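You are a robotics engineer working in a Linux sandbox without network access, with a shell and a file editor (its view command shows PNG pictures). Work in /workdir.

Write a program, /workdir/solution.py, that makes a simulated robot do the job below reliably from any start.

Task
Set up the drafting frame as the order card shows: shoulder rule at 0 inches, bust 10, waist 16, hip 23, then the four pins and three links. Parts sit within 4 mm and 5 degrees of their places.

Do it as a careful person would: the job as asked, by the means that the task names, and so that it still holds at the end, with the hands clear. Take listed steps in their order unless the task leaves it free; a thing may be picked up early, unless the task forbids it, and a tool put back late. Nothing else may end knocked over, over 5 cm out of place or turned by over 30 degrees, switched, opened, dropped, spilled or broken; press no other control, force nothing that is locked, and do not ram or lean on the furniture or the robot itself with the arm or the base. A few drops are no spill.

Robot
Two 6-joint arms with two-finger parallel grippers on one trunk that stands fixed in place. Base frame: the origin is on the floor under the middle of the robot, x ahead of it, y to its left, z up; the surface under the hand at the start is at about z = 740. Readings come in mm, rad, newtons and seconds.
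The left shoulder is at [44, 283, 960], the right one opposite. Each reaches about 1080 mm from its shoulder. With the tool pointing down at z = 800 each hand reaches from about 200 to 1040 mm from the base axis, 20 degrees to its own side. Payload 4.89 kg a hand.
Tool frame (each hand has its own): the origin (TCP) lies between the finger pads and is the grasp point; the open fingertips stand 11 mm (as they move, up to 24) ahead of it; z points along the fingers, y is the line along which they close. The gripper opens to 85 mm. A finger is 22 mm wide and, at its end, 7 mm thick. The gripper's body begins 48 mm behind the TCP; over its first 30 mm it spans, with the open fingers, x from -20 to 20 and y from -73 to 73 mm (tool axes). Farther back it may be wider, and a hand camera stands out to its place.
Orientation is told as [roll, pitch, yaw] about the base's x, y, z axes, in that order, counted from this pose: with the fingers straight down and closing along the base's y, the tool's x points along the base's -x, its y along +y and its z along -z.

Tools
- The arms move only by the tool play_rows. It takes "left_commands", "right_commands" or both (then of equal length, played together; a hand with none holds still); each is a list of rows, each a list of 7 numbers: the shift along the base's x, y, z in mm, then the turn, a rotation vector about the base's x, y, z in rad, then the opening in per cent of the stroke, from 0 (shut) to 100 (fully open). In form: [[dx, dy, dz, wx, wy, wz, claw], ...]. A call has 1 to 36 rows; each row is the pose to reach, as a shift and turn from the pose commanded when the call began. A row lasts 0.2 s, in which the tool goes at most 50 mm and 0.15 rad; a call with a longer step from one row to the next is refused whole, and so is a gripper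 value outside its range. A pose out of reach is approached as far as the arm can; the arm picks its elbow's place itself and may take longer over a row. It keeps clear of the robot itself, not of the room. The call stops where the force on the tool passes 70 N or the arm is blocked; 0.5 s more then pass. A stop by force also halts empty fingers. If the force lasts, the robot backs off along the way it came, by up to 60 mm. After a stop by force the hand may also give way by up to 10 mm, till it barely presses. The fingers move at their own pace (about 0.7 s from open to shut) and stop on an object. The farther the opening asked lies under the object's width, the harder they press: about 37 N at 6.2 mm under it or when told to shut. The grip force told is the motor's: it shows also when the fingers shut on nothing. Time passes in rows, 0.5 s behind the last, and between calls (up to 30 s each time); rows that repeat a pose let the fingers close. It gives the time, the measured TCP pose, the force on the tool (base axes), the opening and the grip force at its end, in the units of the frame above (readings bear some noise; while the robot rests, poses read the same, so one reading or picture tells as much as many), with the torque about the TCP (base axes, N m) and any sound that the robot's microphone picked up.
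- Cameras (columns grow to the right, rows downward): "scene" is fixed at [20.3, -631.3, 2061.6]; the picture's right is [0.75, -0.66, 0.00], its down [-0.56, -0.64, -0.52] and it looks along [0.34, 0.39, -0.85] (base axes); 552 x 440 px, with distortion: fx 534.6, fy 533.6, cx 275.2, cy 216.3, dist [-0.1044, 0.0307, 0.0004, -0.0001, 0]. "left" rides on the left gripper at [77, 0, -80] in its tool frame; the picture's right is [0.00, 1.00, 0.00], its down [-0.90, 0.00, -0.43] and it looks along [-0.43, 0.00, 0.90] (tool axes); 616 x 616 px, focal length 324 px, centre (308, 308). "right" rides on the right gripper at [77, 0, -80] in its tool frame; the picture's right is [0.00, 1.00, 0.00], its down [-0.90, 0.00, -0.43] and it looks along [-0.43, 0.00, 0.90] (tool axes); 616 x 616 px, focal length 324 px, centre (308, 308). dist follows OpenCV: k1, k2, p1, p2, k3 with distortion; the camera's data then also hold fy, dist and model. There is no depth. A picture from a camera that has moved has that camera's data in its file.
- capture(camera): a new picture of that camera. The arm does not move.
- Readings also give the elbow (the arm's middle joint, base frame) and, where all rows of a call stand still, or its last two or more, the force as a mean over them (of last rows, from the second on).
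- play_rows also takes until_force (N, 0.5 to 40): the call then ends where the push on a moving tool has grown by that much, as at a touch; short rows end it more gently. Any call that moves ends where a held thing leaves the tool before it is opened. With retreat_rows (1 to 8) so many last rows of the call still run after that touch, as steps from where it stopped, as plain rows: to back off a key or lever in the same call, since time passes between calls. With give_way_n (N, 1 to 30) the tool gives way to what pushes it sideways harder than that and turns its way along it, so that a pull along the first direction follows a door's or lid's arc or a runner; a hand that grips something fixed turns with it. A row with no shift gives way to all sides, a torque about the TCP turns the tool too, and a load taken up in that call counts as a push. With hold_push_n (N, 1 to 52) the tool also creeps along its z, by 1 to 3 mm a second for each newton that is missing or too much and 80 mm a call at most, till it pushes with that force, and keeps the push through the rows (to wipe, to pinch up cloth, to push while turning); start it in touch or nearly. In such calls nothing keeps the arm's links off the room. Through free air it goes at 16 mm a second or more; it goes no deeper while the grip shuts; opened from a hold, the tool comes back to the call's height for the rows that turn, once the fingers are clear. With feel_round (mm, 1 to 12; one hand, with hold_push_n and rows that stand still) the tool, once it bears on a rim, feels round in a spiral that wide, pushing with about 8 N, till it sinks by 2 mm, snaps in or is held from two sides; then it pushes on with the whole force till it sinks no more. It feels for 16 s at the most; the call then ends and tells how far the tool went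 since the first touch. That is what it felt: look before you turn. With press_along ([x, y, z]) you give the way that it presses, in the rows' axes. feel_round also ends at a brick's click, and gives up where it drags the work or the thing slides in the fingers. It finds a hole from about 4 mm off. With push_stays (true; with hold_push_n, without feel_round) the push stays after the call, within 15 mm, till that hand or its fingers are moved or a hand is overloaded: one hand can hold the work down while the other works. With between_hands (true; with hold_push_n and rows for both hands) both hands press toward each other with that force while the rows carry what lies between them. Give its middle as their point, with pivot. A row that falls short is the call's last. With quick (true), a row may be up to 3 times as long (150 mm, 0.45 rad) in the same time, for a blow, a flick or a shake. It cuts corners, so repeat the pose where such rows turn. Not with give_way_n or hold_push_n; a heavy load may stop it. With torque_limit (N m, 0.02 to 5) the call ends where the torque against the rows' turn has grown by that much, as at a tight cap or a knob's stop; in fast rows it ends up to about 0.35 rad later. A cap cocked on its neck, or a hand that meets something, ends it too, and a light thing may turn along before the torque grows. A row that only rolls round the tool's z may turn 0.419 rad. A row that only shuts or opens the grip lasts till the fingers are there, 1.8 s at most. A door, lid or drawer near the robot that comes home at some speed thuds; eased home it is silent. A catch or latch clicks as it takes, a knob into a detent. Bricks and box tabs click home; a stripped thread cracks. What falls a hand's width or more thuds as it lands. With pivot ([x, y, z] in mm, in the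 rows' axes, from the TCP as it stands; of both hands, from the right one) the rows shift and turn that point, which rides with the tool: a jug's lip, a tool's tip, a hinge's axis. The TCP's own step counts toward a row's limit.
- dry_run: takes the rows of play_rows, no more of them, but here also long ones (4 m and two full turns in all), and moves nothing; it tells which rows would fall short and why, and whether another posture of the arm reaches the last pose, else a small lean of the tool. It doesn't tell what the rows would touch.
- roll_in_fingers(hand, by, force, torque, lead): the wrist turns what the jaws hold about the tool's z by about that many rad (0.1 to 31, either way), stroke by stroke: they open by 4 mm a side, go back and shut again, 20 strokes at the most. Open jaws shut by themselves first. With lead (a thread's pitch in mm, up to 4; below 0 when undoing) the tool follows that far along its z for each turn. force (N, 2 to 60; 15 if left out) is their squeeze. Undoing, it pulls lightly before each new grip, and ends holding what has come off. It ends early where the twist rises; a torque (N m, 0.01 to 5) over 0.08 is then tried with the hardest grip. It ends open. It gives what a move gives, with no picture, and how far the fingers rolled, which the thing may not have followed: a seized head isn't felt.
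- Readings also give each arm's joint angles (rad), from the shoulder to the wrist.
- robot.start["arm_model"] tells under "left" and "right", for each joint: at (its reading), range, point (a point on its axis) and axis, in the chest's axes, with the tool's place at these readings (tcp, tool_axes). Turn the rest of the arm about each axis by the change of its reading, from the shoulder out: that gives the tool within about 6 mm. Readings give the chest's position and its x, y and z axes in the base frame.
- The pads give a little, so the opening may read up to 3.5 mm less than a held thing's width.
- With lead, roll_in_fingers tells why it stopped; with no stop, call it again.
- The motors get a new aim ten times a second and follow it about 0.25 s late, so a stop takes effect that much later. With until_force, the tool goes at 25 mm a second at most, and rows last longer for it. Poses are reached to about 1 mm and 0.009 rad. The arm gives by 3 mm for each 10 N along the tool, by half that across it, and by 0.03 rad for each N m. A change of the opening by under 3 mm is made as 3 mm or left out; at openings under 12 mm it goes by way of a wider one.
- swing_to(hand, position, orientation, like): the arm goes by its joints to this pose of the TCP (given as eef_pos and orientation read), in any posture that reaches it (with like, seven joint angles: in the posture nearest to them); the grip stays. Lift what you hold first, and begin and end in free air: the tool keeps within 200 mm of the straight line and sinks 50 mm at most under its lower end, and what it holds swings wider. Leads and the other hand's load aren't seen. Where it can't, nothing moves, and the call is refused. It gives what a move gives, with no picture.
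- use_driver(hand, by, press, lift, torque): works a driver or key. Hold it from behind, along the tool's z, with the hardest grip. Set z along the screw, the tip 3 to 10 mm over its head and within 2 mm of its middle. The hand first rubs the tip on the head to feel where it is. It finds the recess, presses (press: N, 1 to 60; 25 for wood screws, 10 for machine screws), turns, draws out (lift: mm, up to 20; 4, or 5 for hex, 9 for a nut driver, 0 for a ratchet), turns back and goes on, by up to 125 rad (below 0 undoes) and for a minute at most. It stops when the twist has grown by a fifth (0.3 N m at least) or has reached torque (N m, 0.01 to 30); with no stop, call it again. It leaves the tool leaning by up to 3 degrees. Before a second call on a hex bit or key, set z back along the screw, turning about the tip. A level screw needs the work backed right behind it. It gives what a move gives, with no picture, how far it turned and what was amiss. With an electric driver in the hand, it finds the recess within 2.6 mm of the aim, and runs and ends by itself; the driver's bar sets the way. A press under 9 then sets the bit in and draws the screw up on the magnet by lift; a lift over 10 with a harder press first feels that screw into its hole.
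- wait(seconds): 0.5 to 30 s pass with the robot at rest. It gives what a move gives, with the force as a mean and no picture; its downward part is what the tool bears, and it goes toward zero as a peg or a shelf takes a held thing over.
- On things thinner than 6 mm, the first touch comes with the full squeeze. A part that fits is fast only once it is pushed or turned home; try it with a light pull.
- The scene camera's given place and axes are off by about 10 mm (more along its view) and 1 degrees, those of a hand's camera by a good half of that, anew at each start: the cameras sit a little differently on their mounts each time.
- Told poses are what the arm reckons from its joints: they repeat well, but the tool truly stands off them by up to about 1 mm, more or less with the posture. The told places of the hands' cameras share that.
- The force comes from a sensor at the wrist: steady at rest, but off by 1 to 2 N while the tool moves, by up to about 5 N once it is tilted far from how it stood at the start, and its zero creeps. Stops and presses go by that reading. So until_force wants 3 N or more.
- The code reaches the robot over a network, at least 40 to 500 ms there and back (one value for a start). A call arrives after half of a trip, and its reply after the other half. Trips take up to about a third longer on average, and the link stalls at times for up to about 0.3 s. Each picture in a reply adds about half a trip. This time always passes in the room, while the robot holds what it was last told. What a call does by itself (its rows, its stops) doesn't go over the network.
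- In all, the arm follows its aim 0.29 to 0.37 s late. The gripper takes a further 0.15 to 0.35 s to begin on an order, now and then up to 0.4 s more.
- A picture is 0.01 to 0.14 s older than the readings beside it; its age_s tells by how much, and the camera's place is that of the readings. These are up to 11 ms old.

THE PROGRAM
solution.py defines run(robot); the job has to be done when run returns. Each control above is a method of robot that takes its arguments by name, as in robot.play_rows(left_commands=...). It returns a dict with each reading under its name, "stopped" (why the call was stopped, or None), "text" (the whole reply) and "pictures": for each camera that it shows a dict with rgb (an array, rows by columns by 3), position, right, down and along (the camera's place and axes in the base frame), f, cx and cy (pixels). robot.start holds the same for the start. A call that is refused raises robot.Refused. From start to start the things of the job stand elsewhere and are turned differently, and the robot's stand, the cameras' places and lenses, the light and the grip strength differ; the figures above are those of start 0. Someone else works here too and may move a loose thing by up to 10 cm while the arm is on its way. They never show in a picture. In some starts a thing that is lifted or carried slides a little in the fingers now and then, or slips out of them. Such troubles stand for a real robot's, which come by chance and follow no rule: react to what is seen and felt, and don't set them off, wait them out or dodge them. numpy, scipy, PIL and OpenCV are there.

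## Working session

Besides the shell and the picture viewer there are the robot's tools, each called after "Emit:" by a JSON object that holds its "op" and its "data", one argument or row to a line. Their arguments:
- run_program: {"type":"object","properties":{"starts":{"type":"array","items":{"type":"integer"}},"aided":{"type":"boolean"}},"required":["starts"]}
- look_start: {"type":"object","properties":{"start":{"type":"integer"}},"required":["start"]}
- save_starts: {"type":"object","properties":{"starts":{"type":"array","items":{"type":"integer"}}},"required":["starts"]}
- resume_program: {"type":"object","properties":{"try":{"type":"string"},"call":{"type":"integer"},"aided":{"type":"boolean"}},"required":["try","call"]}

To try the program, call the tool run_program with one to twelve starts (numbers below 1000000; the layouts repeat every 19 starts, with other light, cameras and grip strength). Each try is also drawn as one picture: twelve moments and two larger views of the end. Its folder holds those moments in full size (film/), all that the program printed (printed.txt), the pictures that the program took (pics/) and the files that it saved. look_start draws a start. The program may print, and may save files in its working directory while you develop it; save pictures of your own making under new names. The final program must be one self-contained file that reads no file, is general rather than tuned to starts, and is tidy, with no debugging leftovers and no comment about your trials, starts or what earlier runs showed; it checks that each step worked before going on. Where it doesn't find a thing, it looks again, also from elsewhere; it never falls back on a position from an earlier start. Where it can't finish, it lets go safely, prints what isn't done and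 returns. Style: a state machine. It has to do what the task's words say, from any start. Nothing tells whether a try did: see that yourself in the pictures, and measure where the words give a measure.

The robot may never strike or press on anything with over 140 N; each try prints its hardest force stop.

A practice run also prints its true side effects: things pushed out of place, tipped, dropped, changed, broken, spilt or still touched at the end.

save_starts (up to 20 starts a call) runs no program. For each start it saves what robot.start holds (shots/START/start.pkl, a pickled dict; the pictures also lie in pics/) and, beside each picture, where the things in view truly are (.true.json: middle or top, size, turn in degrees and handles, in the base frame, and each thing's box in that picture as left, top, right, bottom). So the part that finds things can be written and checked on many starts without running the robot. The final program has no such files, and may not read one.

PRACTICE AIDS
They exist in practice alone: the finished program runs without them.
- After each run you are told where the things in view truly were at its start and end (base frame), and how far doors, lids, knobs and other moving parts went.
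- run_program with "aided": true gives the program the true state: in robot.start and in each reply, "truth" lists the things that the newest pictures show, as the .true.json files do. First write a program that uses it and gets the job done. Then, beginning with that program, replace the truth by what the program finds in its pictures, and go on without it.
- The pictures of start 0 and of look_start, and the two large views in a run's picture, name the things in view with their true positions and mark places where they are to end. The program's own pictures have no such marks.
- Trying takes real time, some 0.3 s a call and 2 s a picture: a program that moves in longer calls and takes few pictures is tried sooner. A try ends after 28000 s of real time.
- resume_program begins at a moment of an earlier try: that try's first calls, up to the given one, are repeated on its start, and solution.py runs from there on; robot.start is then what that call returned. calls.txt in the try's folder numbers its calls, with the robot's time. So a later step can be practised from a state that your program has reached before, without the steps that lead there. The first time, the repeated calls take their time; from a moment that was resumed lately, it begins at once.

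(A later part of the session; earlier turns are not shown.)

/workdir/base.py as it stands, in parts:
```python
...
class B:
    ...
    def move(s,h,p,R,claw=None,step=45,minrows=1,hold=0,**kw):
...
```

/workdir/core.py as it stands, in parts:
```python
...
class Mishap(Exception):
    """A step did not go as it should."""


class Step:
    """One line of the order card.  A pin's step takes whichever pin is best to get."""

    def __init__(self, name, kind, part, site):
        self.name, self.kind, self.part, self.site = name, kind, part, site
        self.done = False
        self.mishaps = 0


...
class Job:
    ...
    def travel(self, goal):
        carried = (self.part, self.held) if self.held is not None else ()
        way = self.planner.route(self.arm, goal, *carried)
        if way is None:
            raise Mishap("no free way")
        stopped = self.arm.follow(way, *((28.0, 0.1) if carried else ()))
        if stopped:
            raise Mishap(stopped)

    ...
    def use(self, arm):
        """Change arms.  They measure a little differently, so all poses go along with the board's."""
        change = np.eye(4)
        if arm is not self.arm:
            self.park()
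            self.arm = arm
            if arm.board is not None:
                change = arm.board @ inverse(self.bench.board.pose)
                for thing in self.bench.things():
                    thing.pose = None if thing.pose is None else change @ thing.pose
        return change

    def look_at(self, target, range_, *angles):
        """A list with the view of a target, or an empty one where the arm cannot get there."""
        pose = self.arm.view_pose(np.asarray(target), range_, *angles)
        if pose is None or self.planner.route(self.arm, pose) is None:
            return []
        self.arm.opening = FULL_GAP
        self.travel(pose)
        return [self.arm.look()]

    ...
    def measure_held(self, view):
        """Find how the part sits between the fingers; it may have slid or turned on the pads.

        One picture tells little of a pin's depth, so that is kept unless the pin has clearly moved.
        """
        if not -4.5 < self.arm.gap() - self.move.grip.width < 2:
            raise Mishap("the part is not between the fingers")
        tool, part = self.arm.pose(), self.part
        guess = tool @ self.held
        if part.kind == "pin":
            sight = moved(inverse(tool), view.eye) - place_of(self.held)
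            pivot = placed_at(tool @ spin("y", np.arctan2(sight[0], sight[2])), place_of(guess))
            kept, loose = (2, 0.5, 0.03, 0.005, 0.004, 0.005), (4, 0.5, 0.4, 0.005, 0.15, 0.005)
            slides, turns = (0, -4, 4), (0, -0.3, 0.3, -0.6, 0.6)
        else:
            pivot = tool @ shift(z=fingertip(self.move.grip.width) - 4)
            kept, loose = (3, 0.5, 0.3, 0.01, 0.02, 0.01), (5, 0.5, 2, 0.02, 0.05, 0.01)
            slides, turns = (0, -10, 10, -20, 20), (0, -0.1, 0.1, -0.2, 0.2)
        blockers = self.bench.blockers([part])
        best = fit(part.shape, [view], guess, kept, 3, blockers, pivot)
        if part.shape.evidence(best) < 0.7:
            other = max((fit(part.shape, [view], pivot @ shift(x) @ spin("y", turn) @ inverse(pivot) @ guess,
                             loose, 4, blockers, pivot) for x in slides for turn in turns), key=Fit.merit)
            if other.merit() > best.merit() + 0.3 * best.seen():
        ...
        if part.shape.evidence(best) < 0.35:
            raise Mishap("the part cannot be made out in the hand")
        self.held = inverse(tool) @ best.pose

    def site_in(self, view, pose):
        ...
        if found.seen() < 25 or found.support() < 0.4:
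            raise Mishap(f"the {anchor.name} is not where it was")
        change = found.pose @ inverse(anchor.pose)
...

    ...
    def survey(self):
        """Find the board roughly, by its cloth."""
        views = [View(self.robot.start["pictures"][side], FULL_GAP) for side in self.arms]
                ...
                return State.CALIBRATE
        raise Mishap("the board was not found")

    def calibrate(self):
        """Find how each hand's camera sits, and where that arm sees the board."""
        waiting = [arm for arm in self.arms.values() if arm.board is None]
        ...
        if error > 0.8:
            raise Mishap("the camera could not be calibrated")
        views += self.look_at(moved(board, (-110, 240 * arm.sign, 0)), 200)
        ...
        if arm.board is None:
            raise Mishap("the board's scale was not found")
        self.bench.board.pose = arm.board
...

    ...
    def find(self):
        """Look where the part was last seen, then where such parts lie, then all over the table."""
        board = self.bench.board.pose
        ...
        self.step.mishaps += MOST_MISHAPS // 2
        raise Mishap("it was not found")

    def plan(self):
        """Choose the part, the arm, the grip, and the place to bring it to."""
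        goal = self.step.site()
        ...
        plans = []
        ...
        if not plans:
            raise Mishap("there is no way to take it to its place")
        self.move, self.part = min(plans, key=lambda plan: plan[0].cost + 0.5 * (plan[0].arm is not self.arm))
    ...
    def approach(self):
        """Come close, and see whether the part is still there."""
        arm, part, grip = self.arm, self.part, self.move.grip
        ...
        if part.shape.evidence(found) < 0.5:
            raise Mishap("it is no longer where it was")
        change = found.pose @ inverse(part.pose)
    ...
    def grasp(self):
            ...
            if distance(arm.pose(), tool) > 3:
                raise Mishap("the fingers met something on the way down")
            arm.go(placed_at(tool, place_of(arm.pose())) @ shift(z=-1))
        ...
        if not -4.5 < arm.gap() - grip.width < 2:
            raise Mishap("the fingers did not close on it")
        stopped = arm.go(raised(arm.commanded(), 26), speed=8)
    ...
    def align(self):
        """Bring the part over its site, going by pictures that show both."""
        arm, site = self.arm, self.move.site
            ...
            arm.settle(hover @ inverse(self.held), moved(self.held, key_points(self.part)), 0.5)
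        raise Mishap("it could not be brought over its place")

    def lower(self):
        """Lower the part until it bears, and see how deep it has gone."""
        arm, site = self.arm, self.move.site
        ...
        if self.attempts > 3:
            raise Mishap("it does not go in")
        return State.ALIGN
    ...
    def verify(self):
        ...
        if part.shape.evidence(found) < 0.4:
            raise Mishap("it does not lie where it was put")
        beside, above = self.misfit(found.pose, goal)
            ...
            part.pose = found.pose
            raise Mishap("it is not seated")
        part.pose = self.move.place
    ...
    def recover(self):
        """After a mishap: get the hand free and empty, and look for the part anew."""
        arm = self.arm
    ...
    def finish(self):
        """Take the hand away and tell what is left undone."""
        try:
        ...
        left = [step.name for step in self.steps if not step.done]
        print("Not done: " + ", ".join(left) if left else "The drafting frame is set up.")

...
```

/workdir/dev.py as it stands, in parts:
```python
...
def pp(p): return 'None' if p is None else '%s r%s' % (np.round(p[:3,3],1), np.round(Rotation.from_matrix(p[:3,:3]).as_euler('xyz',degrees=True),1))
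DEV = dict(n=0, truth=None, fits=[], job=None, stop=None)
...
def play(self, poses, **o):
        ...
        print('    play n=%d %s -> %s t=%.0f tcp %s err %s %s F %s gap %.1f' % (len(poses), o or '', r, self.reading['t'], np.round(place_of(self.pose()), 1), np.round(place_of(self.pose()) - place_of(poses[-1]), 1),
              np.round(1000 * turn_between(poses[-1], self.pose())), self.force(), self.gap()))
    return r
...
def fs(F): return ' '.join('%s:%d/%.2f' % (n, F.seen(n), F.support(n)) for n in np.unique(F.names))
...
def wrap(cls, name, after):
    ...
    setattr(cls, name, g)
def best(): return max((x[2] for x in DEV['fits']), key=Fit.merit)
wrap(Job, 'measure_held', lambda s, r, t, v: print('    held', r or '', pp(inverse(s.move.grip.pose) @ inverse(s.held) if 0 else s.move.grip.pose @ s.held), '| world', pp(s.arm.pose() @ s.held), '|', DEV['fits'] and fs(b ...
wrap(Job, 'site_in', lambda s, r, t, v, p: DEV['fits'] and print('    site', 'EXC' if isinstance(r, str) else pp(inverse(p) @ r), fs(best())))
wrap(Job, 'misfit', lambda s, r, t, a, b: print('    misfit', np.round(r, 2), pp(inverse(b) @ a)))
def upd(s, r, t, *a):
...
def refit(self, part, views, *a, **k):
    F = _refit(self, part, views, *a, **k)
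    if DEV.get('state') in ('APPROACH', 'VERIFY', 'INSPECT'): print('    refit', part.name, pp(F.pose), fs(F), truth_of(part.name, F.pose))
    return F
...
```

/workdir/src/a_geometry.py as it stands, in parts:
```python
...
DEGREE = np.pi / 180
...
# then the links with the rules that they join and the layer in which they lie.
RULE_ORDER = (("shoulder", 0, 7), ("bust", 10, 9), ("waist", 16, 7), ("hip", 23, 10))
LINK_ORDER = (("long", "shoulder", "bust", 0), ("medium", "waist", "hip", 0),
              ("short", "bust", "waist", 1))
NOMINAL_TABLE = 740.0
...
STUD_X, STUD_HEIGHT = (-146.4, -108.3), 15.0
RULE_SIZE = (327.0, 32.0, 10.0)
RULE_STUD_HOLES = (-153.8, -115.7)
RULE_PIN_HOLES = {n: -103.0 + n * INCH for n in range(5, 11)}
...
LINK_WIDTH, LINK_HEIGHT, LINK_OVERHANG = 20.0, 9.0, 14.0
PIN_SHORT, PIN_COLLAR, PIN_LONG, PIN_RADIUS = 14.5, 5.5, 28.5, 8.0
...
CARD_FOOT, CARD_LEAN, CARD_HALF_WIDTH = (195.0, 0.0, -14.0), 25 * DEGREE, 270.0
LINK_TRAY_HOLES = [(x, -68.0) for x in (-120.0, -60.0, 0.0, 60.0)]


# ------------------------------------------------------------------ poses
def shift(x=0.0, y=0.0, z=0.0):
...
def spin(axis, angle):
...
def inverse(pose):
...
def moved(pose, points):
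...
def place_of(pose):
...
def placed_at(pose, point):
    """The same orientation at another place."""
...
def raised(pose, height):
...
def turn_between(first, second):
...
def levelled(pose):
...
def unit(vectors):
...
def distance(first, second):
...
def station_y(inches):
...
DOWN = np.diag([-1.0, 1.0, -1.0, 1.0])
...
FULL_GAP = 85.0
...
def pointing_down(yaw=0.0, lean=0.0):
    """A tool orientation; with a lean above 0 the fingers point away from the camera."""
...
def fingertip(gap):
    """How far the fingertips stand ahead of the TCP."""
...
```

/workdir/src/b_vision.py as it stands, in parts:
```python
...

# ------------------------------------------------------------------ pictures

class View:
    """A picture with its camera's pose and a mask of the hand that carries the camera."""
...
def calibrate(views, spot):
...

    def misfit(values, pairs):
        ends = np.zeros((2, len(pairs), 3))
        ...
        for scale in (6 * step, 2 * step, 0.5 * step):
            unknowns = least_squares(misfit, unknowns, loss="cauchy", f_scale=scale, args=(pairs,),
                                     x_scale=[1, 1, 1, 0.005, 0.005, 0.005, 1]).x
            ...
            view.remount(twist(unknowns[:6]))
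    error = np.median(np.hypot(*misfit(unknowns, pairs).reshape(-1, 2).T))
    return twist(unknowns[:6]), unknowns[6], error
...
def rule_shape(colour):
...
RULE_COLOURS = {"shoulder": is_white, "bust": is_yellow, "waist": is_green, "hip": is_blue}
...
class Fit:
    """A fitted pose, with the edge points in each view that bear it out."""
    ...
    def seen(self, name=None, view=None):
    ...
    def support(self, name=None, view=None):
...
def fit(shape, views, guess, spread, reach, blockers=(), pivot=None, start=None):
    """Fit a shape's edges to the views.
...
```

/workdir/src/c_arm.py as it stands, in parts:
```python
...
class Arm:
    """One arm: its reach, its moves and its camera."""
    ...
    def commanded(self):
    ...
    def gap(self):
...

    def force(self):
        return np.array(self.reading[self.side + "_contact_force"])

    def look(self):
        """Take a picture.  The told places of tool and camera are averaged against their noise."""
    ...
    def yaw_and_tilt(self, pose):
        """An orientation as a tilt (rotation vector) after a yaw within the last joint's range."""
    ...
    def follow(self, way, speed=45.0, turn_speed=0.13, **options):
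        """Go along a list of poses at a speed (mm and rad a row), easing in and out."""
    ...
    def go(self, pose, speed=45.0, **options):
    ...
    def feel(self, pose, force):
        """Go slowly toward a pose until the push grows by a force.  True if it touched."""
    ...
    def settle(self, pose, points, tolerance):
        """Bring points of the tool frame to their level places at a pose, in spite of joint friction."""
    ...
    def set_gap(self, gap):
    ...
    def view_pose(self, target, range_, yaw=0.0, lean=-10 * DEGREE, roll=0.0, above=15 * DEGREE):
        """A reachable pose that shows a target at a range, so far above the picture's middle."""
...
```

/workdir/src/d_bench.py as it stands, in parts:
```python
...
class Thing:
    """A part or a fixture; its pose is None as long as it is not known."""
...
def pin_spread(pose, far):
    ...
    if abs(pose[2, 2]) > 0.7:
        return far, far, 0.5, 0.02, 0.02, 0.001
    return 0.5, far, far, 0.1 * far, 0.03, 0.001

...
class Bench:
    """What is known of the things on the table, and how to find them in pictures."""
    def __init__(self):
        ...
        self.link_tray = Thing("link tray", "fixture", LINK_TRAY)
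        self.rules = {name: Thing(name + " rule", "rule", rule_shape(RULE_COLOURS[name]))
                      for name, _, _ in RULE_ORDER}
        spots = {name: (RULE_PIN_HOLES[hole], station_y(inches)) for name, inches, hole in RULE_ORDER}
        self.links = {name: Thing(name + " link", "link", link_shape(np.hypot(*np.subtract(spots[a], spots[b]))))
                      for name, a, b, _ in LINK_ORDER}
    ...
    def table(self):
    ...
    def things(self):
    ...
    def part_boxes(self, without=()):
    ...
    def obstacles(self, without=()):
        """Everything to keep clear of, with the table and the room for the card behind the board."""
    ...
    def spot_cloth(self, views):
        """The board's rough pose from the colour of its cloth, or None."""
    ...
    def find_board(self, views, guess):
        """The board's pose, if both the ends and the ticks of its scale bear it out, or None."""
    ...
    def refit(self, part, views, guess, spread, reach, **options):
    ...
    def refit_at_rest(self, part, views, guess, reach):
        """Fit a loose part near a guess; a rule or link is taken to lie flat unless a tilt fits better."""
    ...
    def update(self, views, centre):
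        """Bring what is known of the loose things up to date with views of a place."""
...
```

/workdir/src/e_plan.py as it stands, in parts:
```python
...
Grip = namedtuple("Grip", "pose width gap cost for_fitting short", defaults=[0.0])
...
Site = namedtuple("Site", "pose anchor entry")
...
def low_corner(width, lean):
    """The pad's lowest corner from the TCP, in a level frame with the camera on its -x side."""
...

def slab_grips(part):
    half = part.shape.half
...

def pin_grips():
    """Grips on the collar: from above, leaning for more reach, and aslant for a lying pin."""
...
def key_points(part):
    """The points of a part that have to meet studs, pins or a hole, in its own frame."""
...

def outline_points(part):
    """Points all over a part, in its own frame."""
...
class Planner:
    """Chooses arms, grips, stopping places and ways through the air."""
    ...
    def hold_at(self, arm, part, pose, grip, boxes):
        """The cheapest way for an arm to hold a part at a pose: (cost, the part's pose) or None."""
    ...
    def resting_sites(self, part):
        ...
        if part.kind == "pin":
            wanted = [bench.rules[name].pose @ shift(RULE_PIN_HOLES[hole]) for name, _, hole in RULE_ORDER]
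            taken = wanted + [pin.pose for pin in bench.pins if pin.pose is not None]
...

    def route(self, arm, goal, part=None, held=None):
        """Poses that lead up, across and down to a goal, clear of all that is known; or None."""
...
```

```bash
cd /workdir && python3 - <<'EOF'
p='src/a_geometry.py'; s=open(p).read()
s=s.replace('''RULE_ORDER = (("shoulder", 0, 7), ("bust", 10, 9), ("waist", 16, 7), ("hip", 23, 10))
''','''RULE_INCHES = {"shoulder": 0, "bust": 10, "waist": 16, "hip": 23}
RULE_HOLES = {"shoulder": 7, "bust": 9, "waist": 7, "hip": 10}
''')
s=s.replace('''LINK_TRAY_HOLES = [(x, -68.0) for x in (-120.0, -60.0, 0.0, 60.0)]
''','''LINK_TRAY_HOLES = [(x, -68.0) for x in (-120.0, -60.0, 0.0, 60.0)]
PIN_PLACES = {name: RULE_PIN_HOLES[hole] for name, hole in RULE_HOLES.items()}
''')
open(p,'w').write(s)

p='src/d_bench.py'; s=open(p).read()
s=s.replace('''        return far, far, 0.5, 0.02, 0.02, 0.001
    return 0.5, far, far, 0.1 * far, 0.03, 0.001''','''        return far, far, 0.5, 0.003, 0.003, 0.001
    return 0.5, far, far, 0.1 * far, 0.003, 0.001''')
s=s.replace('''        self.rules = {name: Thing(name + " rule", "rule", rule_shape(RULE_COLOURS[name]))
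                      for name, _, _ in RULE_ORDER}
        spots = {name: (RULE_PIN_HOLES[hole], station_y(inches)) for name, inches, hole in RULE_ORDER}
''','''        self.rules = {name: Thing(name + " rule", "rule", rule_shape(RULE_COLOURS[name])) for name in RULE_INCHES}
        spots = {name: (PIN_PLACES[name], station_y(inches)) for name, inches in RULE_INCHES.items()}
''')
open(p,'w').write(s)

p='src/e_plan.py'; s=open(p).read()
s=s.replace('''[bench.rules[name].pose @ shift(RULE_PIN_HOLES[hole]) for name, _, hole in RULE_ORDER]''','''[bench.rules[name].pose @ shift(x) for name, x in PIN_PLACES.items()]''')
old=s[s.index("def slab_grips(part):"):s.index("def pin_grips():")]
new='''def grips_across(part, holds):
    """Grips across a rule or link at holds (x, yaw, lean, cost, for_fitting), more or less deep and wide."""
    half = part.shape.half
    width = 2 * half[1]
    grips = []
    for (x, yaw, lean, cost, for_fitting), (clear, room, extra) in itertools.product(
            holds, ((1.5, 16, 0.0), (1.5, 8, 1.0), (3.5, 12, 1.0), (5.0, 8, 2.5))):
        corner = low_corner(width, lean)
        tool = shift(x - fingertip(width) * np.sin(lean), 0, clear - half[2] - corner[2])
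        grips.append(Grip(tool @ pointing_down(yaw, lean), width, width + room, cost + extra, for_fitting))
    return grips


def slab_grips(part):
    if part.kind == "rule":
        near = RULE_STUD_HOLES[0] + 85
        holds = [(near, 0, 0, 0.0, True), (near + 14, 0, 0, 0.6, True), (near - 14, 0, 0, 0.8, True)]
        holds += [(x, yaw, 0, 1.0 + abs(x) / 100, False) for x in (0, -45, 45, -90, 90) for yaw in (0, np.pi)]
    else:
        near = min(0, LINK_OVERHANG + 88 - part.shape.half[0])
        holds = [(near, 0, 0, 0.0, True), (near / 2, 0, -12 * DEGREE, 0.6, True),
                 (0, 0, -22 * DEGREE, 1.4, True), (near - 28, 0, 0, 0.8, True)]
        holds += [(x, 0, 0, 1.0 + abs(x) / 100, False) for x in (0, 30, 60)]
    return grips_across(part, holds)


'''
s=s.replace(old,new)
s=s.replace('''    def route(self, arm, goal, part=None, held=None):''','''    def pinch(self, rule, pose, name):
        """A grip far from the studs by which a rule can be pinched into a pose: (arm, grip) or None."""
        boxes = self.bench.obstacles([rule])
        grips = grips_across(rule, [(x, 0, 0, abs(x - PIN_PLACES[name]) / 100, False) for x in range(-10, 151, 20)])
        options = [(grip.cost + hold[0] + distance(pose, shift(*arm.base)) / 300, arm, grip)
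                   for arm in self.arms.values() for grip in grips if grip.gap > grip.width + 10
                   for hold in [self.hold_at(arm, rule, pose, grip, boxes)] if hold]
        return min(options, key=lambda option: option[0])[1:] if options else None

    def route(self, arm, goal, part=None, held=None):''')
open(p,'w').write(s)
EOF
cat > src/f_job.py <<'EOF'

# ------------------------------------------------------------------ the job

class State(Enum):
    SURVEY = auto()
    CALIBRATE = auto()
    CHOOSE = auto()
    FIND = auto()
    PLAN = auto()
    APPROACH = auto()
    GRASP = auto()
    CARRY = auto()
    ALIGN = auto()
    LOWER = auto()
    RELEASE = auto()
    VERIFY = auto()
    STRAIGHTEN = auto()
    INSPECT = auto()
    RECOVER = auto()
    FINISH = auto()


class Mishap(Exception):
    """A step did not go as it should."""


class Step:
    """One line of the order card.  A pin's step takes whichever pin is best to get."""

    def __init__(self, name, kind, rules, part, site):
        self.name, self.kind, self.rules, self.part, self.site = f"{name} {kind}", kind, rules, part, site
        self.done = False
        self.mishaps = 0


# The views from which a camera is calibrated: range, yaw, lean and roll.
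CALIBRATION_VIEWS = ((190, -1.3, 0.3, 0.0), (190, -0.5, 0.2, -0.3), (230, 0.0, 0.45, 0.0), (140, 0.0, 0.0, 0.0),
                     (190, 0.0, 0.1, 0.0), (260, 0.6, 0.3, 0.3), (190, 1.3, 0.3, 0.0))
# How far to one side a part is aimed in each try to put it in.
SIDESTEPS = (0.0, 0.0, 1.6, -1.6, 3.0, -3.0)
MOST_MISHAPS = 12
MOST_PINCHES = 4
MOST_SKEW = 2.2
HOVER = 6.0


class Job:
    def __init__(self, robot):
        self.robot = robot
        self.troubles = (Mishap, robot.Refused, np.linalg.LinAlgError, cv2.error)
        self.bench = Bench()
        self.arms = {side: Arm(robot, side) for side in ("right", "left")}
        self.planner = Planner(self.bench, self.arms)
        self.arm = self.arms["left"]
        self.steps = [Step(name, "rule", {name}, rule, functools.partial(self.rule_site, name))
                      for name, rule in self.bench.rules.items()]
        self.steps += [Step(name, "pin", {name}, None, functools.partial(self.pin_site, name))
                       for name in self.bench.rules]
        self.steps += [Step(name, "link", set(ends[:2]), self.bench.links[name],
                            functools.partial(self.link_site, *ends)) for name, *ends in LINK_ORDER]
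        self.step = self.part = self.move = self.held = self.target = self.last_seen = None
        self.final = self.inspected = False
        self.shunned, self.doubts = [], []
        self.pinches = dict.fromkeys(self.bench.rules, 0)
        self.tries = self.other_mishaps = 0

    def run(self):
        state = State.SURVEY
        while state:
            try:
                state = getattr(self, state.name.lower())()
            except self.troubles as trouble:
                print(f"{self.step.name if self.step else state.name.lower()}: {trouble}")
                state = State.RECOVER

    # Where the parts belong

    def rule_site(self, name):
        within = shift(STUD_X[0] - RULE_STUD_HOLES[0], station_y(RULE_INCHES[name]), RULE_SIZE[2] / 2)
        return Site(self.bench.board.pose @ within, self.bench.board, STUD_HEIGHT)

    def pin_site(self, name):
        rule = self.bench.rules[name]
        return Site(rule.pose @ shift(PIN_PLACES[name], 0, RULE_SIZE[2] / 2 + PIN_COLLAR),
                    rule, PIN_SHORT - PIN_COLLAR)

    def link_site(self, first, second, layer):
        start, end = (place_of(self.pin_site(name).pose) for name in (first, second))
        pose = shift(*(start + end) / 2) @ spin("z", np.arctan2(*(end - start)[1::-1]))
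        return Site(raised(pose, PIN_COLLAR + (layer + 0.5) * LINK_HEIGHT), None,
                    PIN_LONG - PIN_COLLAR - layer * LINK_HEIGHT)

    def skew(self, name):
        """How far the play on the studs has let a rule's pin hole swing aside."""
        rule = self.bench.rules[name]
        if not rule.placed:
            return 0.0
        return abs(moved(inverse(self.rule_site(name).pose) @ rule.pose, (PIN_PLACES[name], 0, 0))[1])

    def rule_to_straighten(self):
        return next((name for name, count in self.pinches.items()
                     if count < MOST_PINCHES and self.skew(name) > MOST_SKEW), None)

    # Moving and looking

    def travel(self, goal):
        carried = (self.part, self.held) if self.held is not None else ()
        way = self.planner.route(self.arm, goal, *carried)
        if way is None:
            raise Mishap("no free way")
        stopped = self.arm.follow(way, *((28.0, 0.1) if carried else ()))
        if stopped:
            raise Mishap(stopped)

    def descend(self, tool):
        """Feel the way in with open fingers, from a pose behind that of the grip."""
        arm = self.arm
        arm.go(tool @ shift(z=-38))
        if arm.feel(tool, 6):
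            if distance(arm.pose(), tool) > 3:
                raise Mishap("the fingers met something on the way down")
            arm.go(placed_at(tool, place_of(arm.pose())) @ shift(z=-1))

    def park(self):
        self.travel(placed_at(DOWN, self.arm.base + (300, 220 * self.arm.sign, 20)))

    def use(self, arm):
        """Change arms.  They measure a little differently, so all poses go along with the board's."""
        change = np.eye(4)
        if arm is not self.arm:
            self.park()
            self.arm = arm
            if arm.board is not None:
                change = arm.board @ inverse(self.bench.board.pose)
                for thing in self.bench.things():
                    thing.pose = None if thing.pose is None else change @ thing.pose
        return change

    def look_at(self, target, range_, *angles):
        """A list with the view of a target, or an empty one where the arm cannot get there."""
        pose = self.arm.view_pose(np.asarray(target), range_, *angles)
        if pose is None or self.planner.route(self.arm, pose) is None:
            return []
        self.arm.opening = FULL_GAP
        self.travel(pose)
        return [self.arm.look()]

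    def look_across(self, target):
        """A slanting view of a target, at right angles to the hand's present one."""
        yaw = self.arm.yaw_and_tilt(self.arm.pose())[0]
        outward = np.arctan2(*(target - self.arm.base)[1::-1])
        return self.look_at(target, 190, yaw + np.pi / 2 * (1 if yaw < outward else -1), 12 * DEGREE)

    def views_of(self, spot):
        """Views of a place from two sides, taken by the nearer arm."""
        self.use(max(self.arms.values(), key=lambda arm: 150 * (arm is self.arm)
                     - np.linalg.norm(arm.base[:2] - spot[:2])))
        spot = np.array([*spot[:2], self.bench.table() + 15])
        return [view for way in (1, -1) for view in self.look_at(spot + way * np.array([-65, 55, 0]), 270)]

    # Measuring

    def measure_held(self, view):
        """Find how the part sits between the fingers; it may have slid or turned on the pads.

        One picture tells little of depth, so that is kept unless the part has clearly moved.
        """
        if not -4.5 < self.arm.gap() - self.move.grip.width < 2:
            raise Mishap("the part is not between the fingers")
        tool, part = self.arm.pose(), self.part
        guess = tool @ self.held
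        if part.kind == "pin":
            sight = moved(inverse(tool), view.eye) - place_of(self.held)
            pivot = placed_at(tool @ spin("y", np.arctan2(sight[0], sight[2])), place_of(guess))
            kept, loose = (2, 0.5, 0.03, 0.005, 0.004, 0.005), (4, 0.5, 0.4, 0.005, 0.15, 0.005)
            slides, turns = (0, -4, 4), (0, -0.3, 0.3, -0.6, 0.6)
        else:
            pivot = tool @ shift(z=fingertip(self.move.grip.width) - 4)
            kept, loose = (3, 0.5, 0.3, 0.01, 0.02, 0.01), (5, 0.5, 2, 0.02, 0.05, 0.01)
            slides, turns = (0, -10, 10, -20, 20), (0, -0.1, 0.1, -0.2, 0.2)
        blockers, evidence = self.bench.blockers([part]), part.shape.evidence
        best = fit(part.shape, [view], guess, kept, 3, blockers, pivot)
        if evidence(best) < 0.6:
            other = max((fit(part.shape, [view], pivot @ shift(x) @ spin("y", turn) @ inverse(pivot) @ guess,
                             loose, 4, blockers, pivot) for x in slides for turn in turns), key=evidence)
            if evidence(other) > evidence(best) + 0.22:
                best = other
        if evidence(best) < 0.4:
            raise Mishap("the part cannot be made out in the hand")
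        self.held = inverse(tool) @ best.pose

    def site_in(self, views, pose):
        """A site's pose put right by where the views show the thing that it lies on."""
        site, part = self.move.site, self.part
        if not site.entry:
            return pose
        points = moved(pose, key_points(part))
        point = points[np.argmin(np.linalg.norm(points - views[0].eye, axis=1))]
        anchor = site.anchor or min(self.bench.rules.values(),
                                    key=lambda rule: abs(moved(inverse(rule.pose), point)[1]))
        blockers = self.bench.part_boxes([anchor, part])
        blockers += part.shape.boxes(pose if self.held is None else self.arm.pose() @ self.held)
        found = fit(anchor.shape, views, anchor.pose, (2, 2, 0.7, 0.003, 0.003, 0.006), 6, blockers,
                    pivot=placed_at(anchor.pose, point))
        if found.seen() < 25 or found.support() < 0.4:
            raise Mishap(f"the {anchor.name} is not where it was")
        change = found.pose @ inverse(anchor.pose)
        if part.kind == "rule":
            return levelled(change @ pose)
        return shift(*(moved(change, point) - point)) @ pose

    def note_skew(self, name, views):
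        """Take note of how a rule is turned on its studs, if the views show that."""
        rule, middle = self.bench.rules[name], shift(np.mean(RULE_STUD_HOLES))
        studs = self.rule_site(name).pose @ middle
        found = self.bench.refit(rule, views, rule.pose, (1, 1, 0.7, 0.003, 0.003, 0.02), 7, pivot=studs)
        if found.seen() > 60 and found.support() > 0.5:
            x, y, _ = moved(inverse(studs) @ found.pose, (PIN_PLACES[name], 0, 0))
            rule.pose = studs @ spin("z", np.arctan2(y, x)) @ inverse(middle)
            for step in self.steps:
                if step.done and step.kind != "rule" and name in step.rules:
                    step.part.pose = step.site().pose

    def is_seated(self, part, views, goal):
        spread = (0.5, 0.5, 3, 0.01, 0.01, 0.001) if part.kind == "pin" else (2, 2, 3, 0.02, 0.03, 0.01)
        found = self.bench.refit(part, views, goal, spread, 4)
        beside, above = misfit(part, found.pose, goal)
        return part.shape.evidence(found) > 0.45 and beside < 2.5 and abs(above) < 3

    def sidestep(self, pose):
        """The aim of the present try: aside from a pose in the way that the pictures tell least about."""
        side, tool = SIDESTEPS[self.tries], self.arm.pose()
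        if self.part.kind == "link":
            near, far = key_points(self.part)
            return pose @ shift(near[0]) @ spin("z", side / (far[0] - near[0])) @ shift(-near[0])
        return shift(*(0.8 * side * unit(tool[:3, 0] * (1, 1, 0)))) @ pose

    # The states

    def survey(self):
        """Find the board roughly, by its cloth."""
        views = [View(self.robot.start["pictures"][side], FULL_GAP) for side in self.arms]
        self.use(self.arms["right"])
        for x, y in ((700, 0), (620, -250), (620, 200), (800, -100)):
            views += self.look_at((x, y, NOMINAL_TABLE), 430, 0.0, 0.0)
            self.bench.board.pose = self.bench.spot_cloth(views)
            if self.bench.board.pose is not None:
                return State.CALIBRATE
        raise Mishap("the board was not found")

    def calibrate(self):
        """Find how each hand's camera sits, and where that arm sees the board."""
        waiting = [arm for arm in self.arms.values() if arm.board is None]
        if not waiting:
            return State.CHOOSE
        self.use(waiting[0])
        arm, board = self.arm, self.bench.board.pose
        spot = moved(board, (10 + 15 * self.other_mishaps, 140 * arm.sign, 0))
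        views = [view for angles in CALIBRATION_VIEWS for view in self.look_at(spot, *angles)]
        arm.correction, spot[2], error = calibrate(views, spot)
        if error > 0.8:
            raise Mishap("the camera could not be calibrated")
        views += self.look_at(moved(board, (-110, 240 * arm.sign, 0)), 200)
        arm.board = self.bench.find_board(views, placed_at(board, (*place_of(board)[:2], spot[2])))
        if arm.board is None:
            raise Mishap("the board's scale was not found")
        self.bench.board.pose = arm.board
        return State.CALIBRATE

    def choose(self):
        """Take up the next line of the order card; the frame is inspected before and after the links."""
        self.step = self.part = self.move = self.last_seen = None
        self.shunned = []
        waiting = [step for step in self.steps if not step.done]
        if self.rule_to_straighten():
            return State.STRAIGHTEN
        if not self.inspected and len(waiting) in (0, len(LINK_ORDER)):
            return State.INSPECT
        if not waiting:
            return State.FINISH
        self.step, self.inspected = waiting[0], False
        return State.PLAN if self.candidates() else State.FIND

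    def candidates(self):
        parts = self.bench.pins if self.step.kind == "pin" else [self.step.part]
        return [part for part in parts if part.pose is not None and not part.placed]

    def find(self):
        """Look where the part was last seen, then where such parts lie, then all over the table."""
        board = self.bench.board.pose
        home = moved(board, (0, 480, 0) if self.step.kind == "rule" else (-20, -490, 0))
        first = home if self.last_seen is None else self.last_seen
        others = [moved(board, (x, y, 0)) for x in (-140, 90) for y in range(-750, 751, 250)]
        others.sort(key=lambda spot: np.linalg.norm(spot - first))
        for spot in [first] + [home] * (first is not home) + others:
            views = self.views_of(spot)
            if views:
                self.bench.update(views, spot)
            if self.candidates():
                return State.PLAN
        self.step.mishaps += MOST_MISHAPS // 2
        raise Mishap("it was not found")

    def plan(self):
        """Choose the part, the arm, the grip, and the place to bring it to."""
        goal = self.step.site()
        parts = sorted(self.candidates(), key=lambda part: -abs(part.pose[2, 2]))
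        plans = []
        for part in parts:
            self.part, self.last_seen = part, place_of(part.pose)
            if not plans or abs(part.pose[2, 2]) > 0.7:
                plans += [(move, part) for move in [self.planner.plan(part, goal, self.shunned)] if move]
        if not plans:
            raise Mishap("there is no way to take it to its place")
        self.move, self.part = min(plans, key=lambda plan: plan[0].cost + 0.5 * (plan[0].arm is not self.arm))
        self.final, self.last_seen = self.move.site is goal, place_of(self.part.pose)
        change = self.use(self.move.arm)
        self.move = self.move._replace(pick=change @ self.move.pick, place=change @ self.move.place)
        return State.APPROACH

    def approach(self):
        """Come close, and see whether the part is still there."""
        arm, part, grip = self.arm, self.part, self.move.grip
        arm.opening = grip.gap
        self.travel(self.move.pick @ grip.pose @ shift(z=-48))
        found = self.bench.refit_at_rest(part, [arm.look()], part.pose, 5)
        if part.shape.evidence(found) < 0.5:
            raise Mishap("it is no longer where it was")
        change = found.pose @ inverse(part.pose)
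        far = distance(found.pose, part.pose) > 3
        part.pose = found.pose
        if far:
            return State.PLAN
        self.move = self.move._replace(pick=change @ self.move.pick)
        return State.GRASP

    def grasp(self):
        arm, part, grip = self.arm, self.part, self.move.grip
        self.descend(self.move.pick @ grip.pose)
        arm.set_gap(0)
        if not -4.5 < arm.gap() - grip.width < 2:
            raise Mishap("the fingers did not close on it")
        self.held, part.pose = inverse(arm.pose()) @ self.move.pick, None
        self.held[1, 3] = inverse(grip.pose)[1, 3]
        stopped = arm.go(raised(arm.commanded(), 26), speed=8)
        if stopped:
            raise Mishap(stopped)
        self.measure_held(arm.look())
        self.tries = 0
        return State.CARRY

    def carry(self):
        self.target = self.move.place
        self.travel(raised(self.target, self.move.site.entry + HOVER + 4) @ inverse(self.held))
        return State.ALIGN

    def align(self):
        """Bring the part over its site, going by pictures that show both."""
        arm, site = self.arm, self.move.site
        for look in range(5):
            view = arm.look()
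            self.measure_held(view)
            self.target = self.sidestep(self.site_in([view], self.move.place))
            hover = raised(self.target, site.entry + HOVER)
            beside, above = misfit(self.part, arm.pose() @ self.held, hover)
            tilt = np.linalg.norm(turn_between(arm.pose() @ self.held, hover))
            if not site.entry or (beside < 0.6 + 0.15 * look and abs(above) < 5 and tilt < 0.03):
                return State.LOWER
            arm.settle(hover @ inverse(self.held), moved(self.held, key_points(self.part)), 0.5)
        raise Mishap("it could not be brought over its place")

    def lower(self):
        """Lower the part until it bears, and see how deep it has gone."""
        arm, site = self.arm, self.move.site
        height = (arm.pose() @ self.held)[2, 3] - self.target[2, 3]
        start = arm.commanded()
        arm.go(raised(start, -height - 2), speed=2.5, until_force=6)
        self.measure_held(arm.look())
        beside, above = misfit(self.part, arm.pose() @ self.held, self.target)
        allowed = (0.3 + 0.05 * self.tries) * site.entry + 0.5 * self.move.grip.short
        if not site.entry or (above < allowed and beside < 3.5):
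            return State.RELEASE
        self.tries += 1
        arm.go(start, speed=8)
        if self.tries == len(SIDESTEPS):
            raise Mishap("it does not go in")
        return State.ALIGN

    def release(self):
        """Stop pressing, so that the fingers drag nothing along, then open and draw back."""
        arm = self.arm
        self.part.pose, self.held = arm.pose() @ self.held, None
        self.last_seen = place_of(self.part.pose)
        arm.go(raised(arm.commanded(), max(arm.pose()[2, 3] - arm.commanded()[2, 3], 0) + 1.2))
        arm.set_gap(self.move.grip.gap)
        arm.go(raised(arm.commanded(), 50), speed=15)
        return State.VERIFY

    def verify(self):
        """See that the part lies on its site; in doubt, look from a second side."""
        part, views = self.part, [self.arm.look()]
        if not self.move.site.entry:
            found = self.bench.refit_at_rest(part, views, part.pose, 5)
            if part.shape.evidence(found) < 0.45:
                raise Mishap("it does not lie where it was put")
            part.pose = found.pose
            return State.PLAN
        seat = self.move.place
        if not self.is_seated(part, views, self.site_in(views, seat)):
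            views += self.look_across(place_of(seat))
            if not self.is_seated(part, views, self.site_in(views, seat)):
                raise Mishap("it is not seated")
        part.pose = seat
        if not self.final:
            return State.PLAN
        self.step.part, self.step.done, part.placed = part, True, True
        for name in self.step.rules:
            self.note_skew(name, views)
        return State.CHOOSE

    def straighten(self):
        """Close the fingers round a rule that has swung on its studs, which pushes it back into line."""
        name = self.rule_to_straighten()
        self.pinches[name] += 1
        pinch = self.planner.pinch(self.bench.rules[name], self.rule_site(name).pose, name)
        if pinch is None:
            raise Mishap(f"the {name} rule cannot be reached")
        arm, grip = pinch
        self.use(arm)
        tool = self.rule_site(name).pose @ grip.pose
        arm.opening = grip.gap
        self.travel(tool @ shift(z=-48))
        self.descend(tool)
        arm.set_gap(grip.width - 3)
        arm.set_gap(grip.gap)
        arm.go(raised(arm.commanded(), 50), speed=15)
        self.note_skew(name, [arm.look()])
        return State.CHOOSE

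    def inspect(self):
        """Look over the frame.  A part that is amiss is put in anew, unless another one lies on it."""
        self.inspected, self.doubts = True, []
        amiss = []
        for side in (self.arm.sign, -self.arm.sign):
            views = self.views_of(moved(self.bench.board.pose, (70, 165 * side, 0)))
            for step in self.steps:
                if not (views and step.done and side * moved(inverse(self.bench.board.pose),
                                                             place_of(step.part.pose))[1] > 0):
                    continue
                if step.kind == "rule":
                    self.note_skew(*step.rules, views)
                if not (step.kind == "pin" and self.bears_others(step)
                        or self.is_seated(step.part, views, step.part.pose)
                        or self.is_seated(step.part, self.look_across(place_of(step.part.pose))
                                          + views, step.part.pose)):
                    amiss.append(step)
        for step in sorted(amiss, key=self.steps.index, reverse=True):
            step.mishaps += 1
            if self.bears_others(step) or step.mishaps > MOST_MISHAPS:
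                self.doubts.append(f"the {step.name} may not be seated")
            else:
                step.done, step.part.placed, step.part.pose = False, False, None
        return State.CHOOSE

    def bears_others(self, step):
        return any(other.done and other.rules & step.rules for other in self.steps[self.steps.index(step) + 1:])

    def recover(self):
        """After a mishap: get the hand free and empty, and look for the part anew."""
        try:
            self.free_hand()
        except self.troubles as trouble:
            print(f"recover: {trouble}")
        self.held = None
        if self.step is None:
            self.other_mishaps += 1
            if self.other_mishaps > MOST_MISHAPS // 2:
                return State.FINISH
            return State.SURVEY if self.bench.board.pose is None else State.CALIBRATE
        if self.move is not None:
            self.shunned.append((self.move.arm.side, self.move.grip.pose))
        if self.part is not None:
            self.part.pose = None
        self.part = self.move = None
        self.step.mishaps += 1
        return State.FINISH if self.step.mishaps > MOST_MISHAPS else State.FIND

    def free_hand(self):
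        """Put a held part back where it was taken, or else down where it is; then open and rise."""
        arm = self.arm
        if self.held is not None and arm.gap() > 3:
            way = self.planner.route(arm, raised(self.move.pick, 22) @ inverse(self.held), self.part, self.held)
            if way:
                arm.follow(way, 28.0, 0.1)
            if arm.gap() > 3:
                arm.go(raised(arm.commanded(), -100), speed=4, until_force=5)
                arm.go(raised(arm.commanded(), 1.2))
        if self.held is not None:
            self.last_seen = place_of(arm.pose() @ self.held)
        if arm.opening < arm.gap() + 2:
            arm.set_gap(min(max(arm.gap(), LINK_WIDTH) + 10, FULL_GAP))
        arm.go(raised(arm.commanded(), max(self.bench.table() + 110 - arm.commanded()[2, 3], 1)), speed=15)

    def finish(self):
        """Take the hand away and tell what is left undone."""
        try:
            self.park()
        except self.troubles as trouble:
            print(f"The arm stays where it is: {trouble}")
        left = [step.name for step in self.steps if not step.done] + self.doubts
        left += [f"the {name} rule lies askew" for name in self.bench.rules if self.skew(name) > 4]
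        print("Not done: " + ", ".join(left) if left else "The drafting frame is set up.")


def run(robot):
    Job(robot).run()
EOF
python3 - <<'EOF'
p='/workdir/src/e_plan.py'; s=open(p).read()
s=s.replace('''def outline_points(part):''','''def misfit(part, pose, goal):
    """How far a part's key points lie beside their places, and how far above them."""
    points = key_points(part)
    away = moved(pose, points) - moved(goal, points)
    if part.kind == "link":
        away -= np.outer(np.clip(away @ goal[:3, 0], -2, 2), goal[:3, 0])
    return np.linalg.norm(away[:, :2], axis=1).max(), away[:, 2].max()


def outline_points(part):''')
open(p,'w').write(s)
p='/workdir/src/b_vision.py'; s=open(p).read()
s=s.replace("def misfit(values, pairs)","def mismatch(values, pairs)").replace("least_squares(misfit,","least_squares(mismatch,").replace("*misfit(unknowns","*mismatch(unknowns")
open(p,'w').write(s)
p='/workdir/dev.py'; s=open(p).read()
s=s.replace('''wrap(Job, 'misfit', lambda s, r, t, a, b: print('    misfit', np.round(r, 2), pp(inverse(b) @ a)))''','''_misfit = misfit
def misfit(part, a, b):
    r = _misfit(part, a, b); print('    misfit', np.round(r, 2), pp(inverse(b) @ a)); return r
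wrap(Job, 'note_skew', lambda s, r, t, n, v: print('    skew', n, '%.1f' % s.skew(n)))''')
s=s.replace("def best(): return max((x[2] for x in DEV['fits']), key=Fit.merit)","def best(): return DEV['fits'][0][2]")
s=s.replace("""DEV['fits'] and fs(best()), len(DEV['fits']),""","""DEV['fits'] and fs(best()), DEV['fits'] and '%d/%.2f' % (len(DEV['fits']), max(s.part.shape.evidence(x[2]) for x in DEV['fits'])),""")
s=s.replace("('APPROACH', 'VERIFY', 'INSPECT')","('APPROACH', 'VERIFY', 'INSPECT', 'STRAIGHTEN')")
s=s.replace("self.force(), self.gap()))","np.array(self.reading[self.side + '_contact_force']), self.gap()))")
open(p,'w').write(s)
p='/workdir/src/c_arm.py'; s=open(p).read()
s=s.replace('''    def force(self):
        return np.array(self.reading[self.side + "_contact_force"])

''','')
open(p,'w').write(s)
EOF
cd /workdir && python3 build.py dev.py && python3 -c "import solution" && cat t4.py && python3 t4.py 006 2>&1 | tail -40
```

```text
from off import *
import sys,re
run=sys.argv[1]
txt=open(sorted(glob.glob('runs/%s*'%run))[0]+'/printed.txt').read()
for m in re.finditer(r'\[view (\d+) \w+\]\n   \[view (\d+) \w+\]\n    update',txt):
    vs=[rload(run,int(n)) for n in m.groups()]
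    B=vs[0].B; B.pins=[p for p in B.pins if p.placed]
    c=(vs[0].eye+vs[1].eye)/2
    B.update(vs,c)
    print(m.groups(),[(np.round(p.pose[:3,3]).tolist(),round(p.pose[2,2],1)) for p in B.pins])
('18', '19') []
('44', '45') [([436.0, -492.0, 756.0], np.float64(1.0)), ([520.0, -540.0, 749.0], np.float64(0.0)), ([575.0, -510.0, 756.0], np.float64(1.0)), ([661.0, -471.0, 763.0], np.float64(1.0))]
('69', '70') [([689.0, -72.0, 771.0], np.float64(1.0)), ([742.0, 79.0, 771.0], np.float64(1.0)), ([696.0, 333.0, 771.0], np.float64(1.0)), ([601.0, -472.0, 763.0], np.float64(1.0))]
('80', '81') [([689.0, -72.0, 771.0], np.float64(1.0)), ([742.0, 79.0, 771.0], np.float64(1.0)), ([696.0, 333.0, 771.0], np.float64(1.0)), ([736.0, -240.0, 773.0], np.float64(-0.0))]
('88', '89') [([689.0, -72.0, 771.0], np.float64(1.0)), ([742.0, 79.0, 771.0], np.float64(1.0)), ([696.0, 333.0, 771.0], np.float64(1.0)), ([660.0, -249.0, 771.0], np.float64(1.0))]
('102', '103') [([688.0, -72.0, 769.0], np.float64(1.0)), ([742.0, 78.0, 769.0], np.float64(1.0)), ([697.0, 333.0, 769.0], np.float64(1.0)), ([760.0, -252.0, 769.0], np.float64(1.0))]
```

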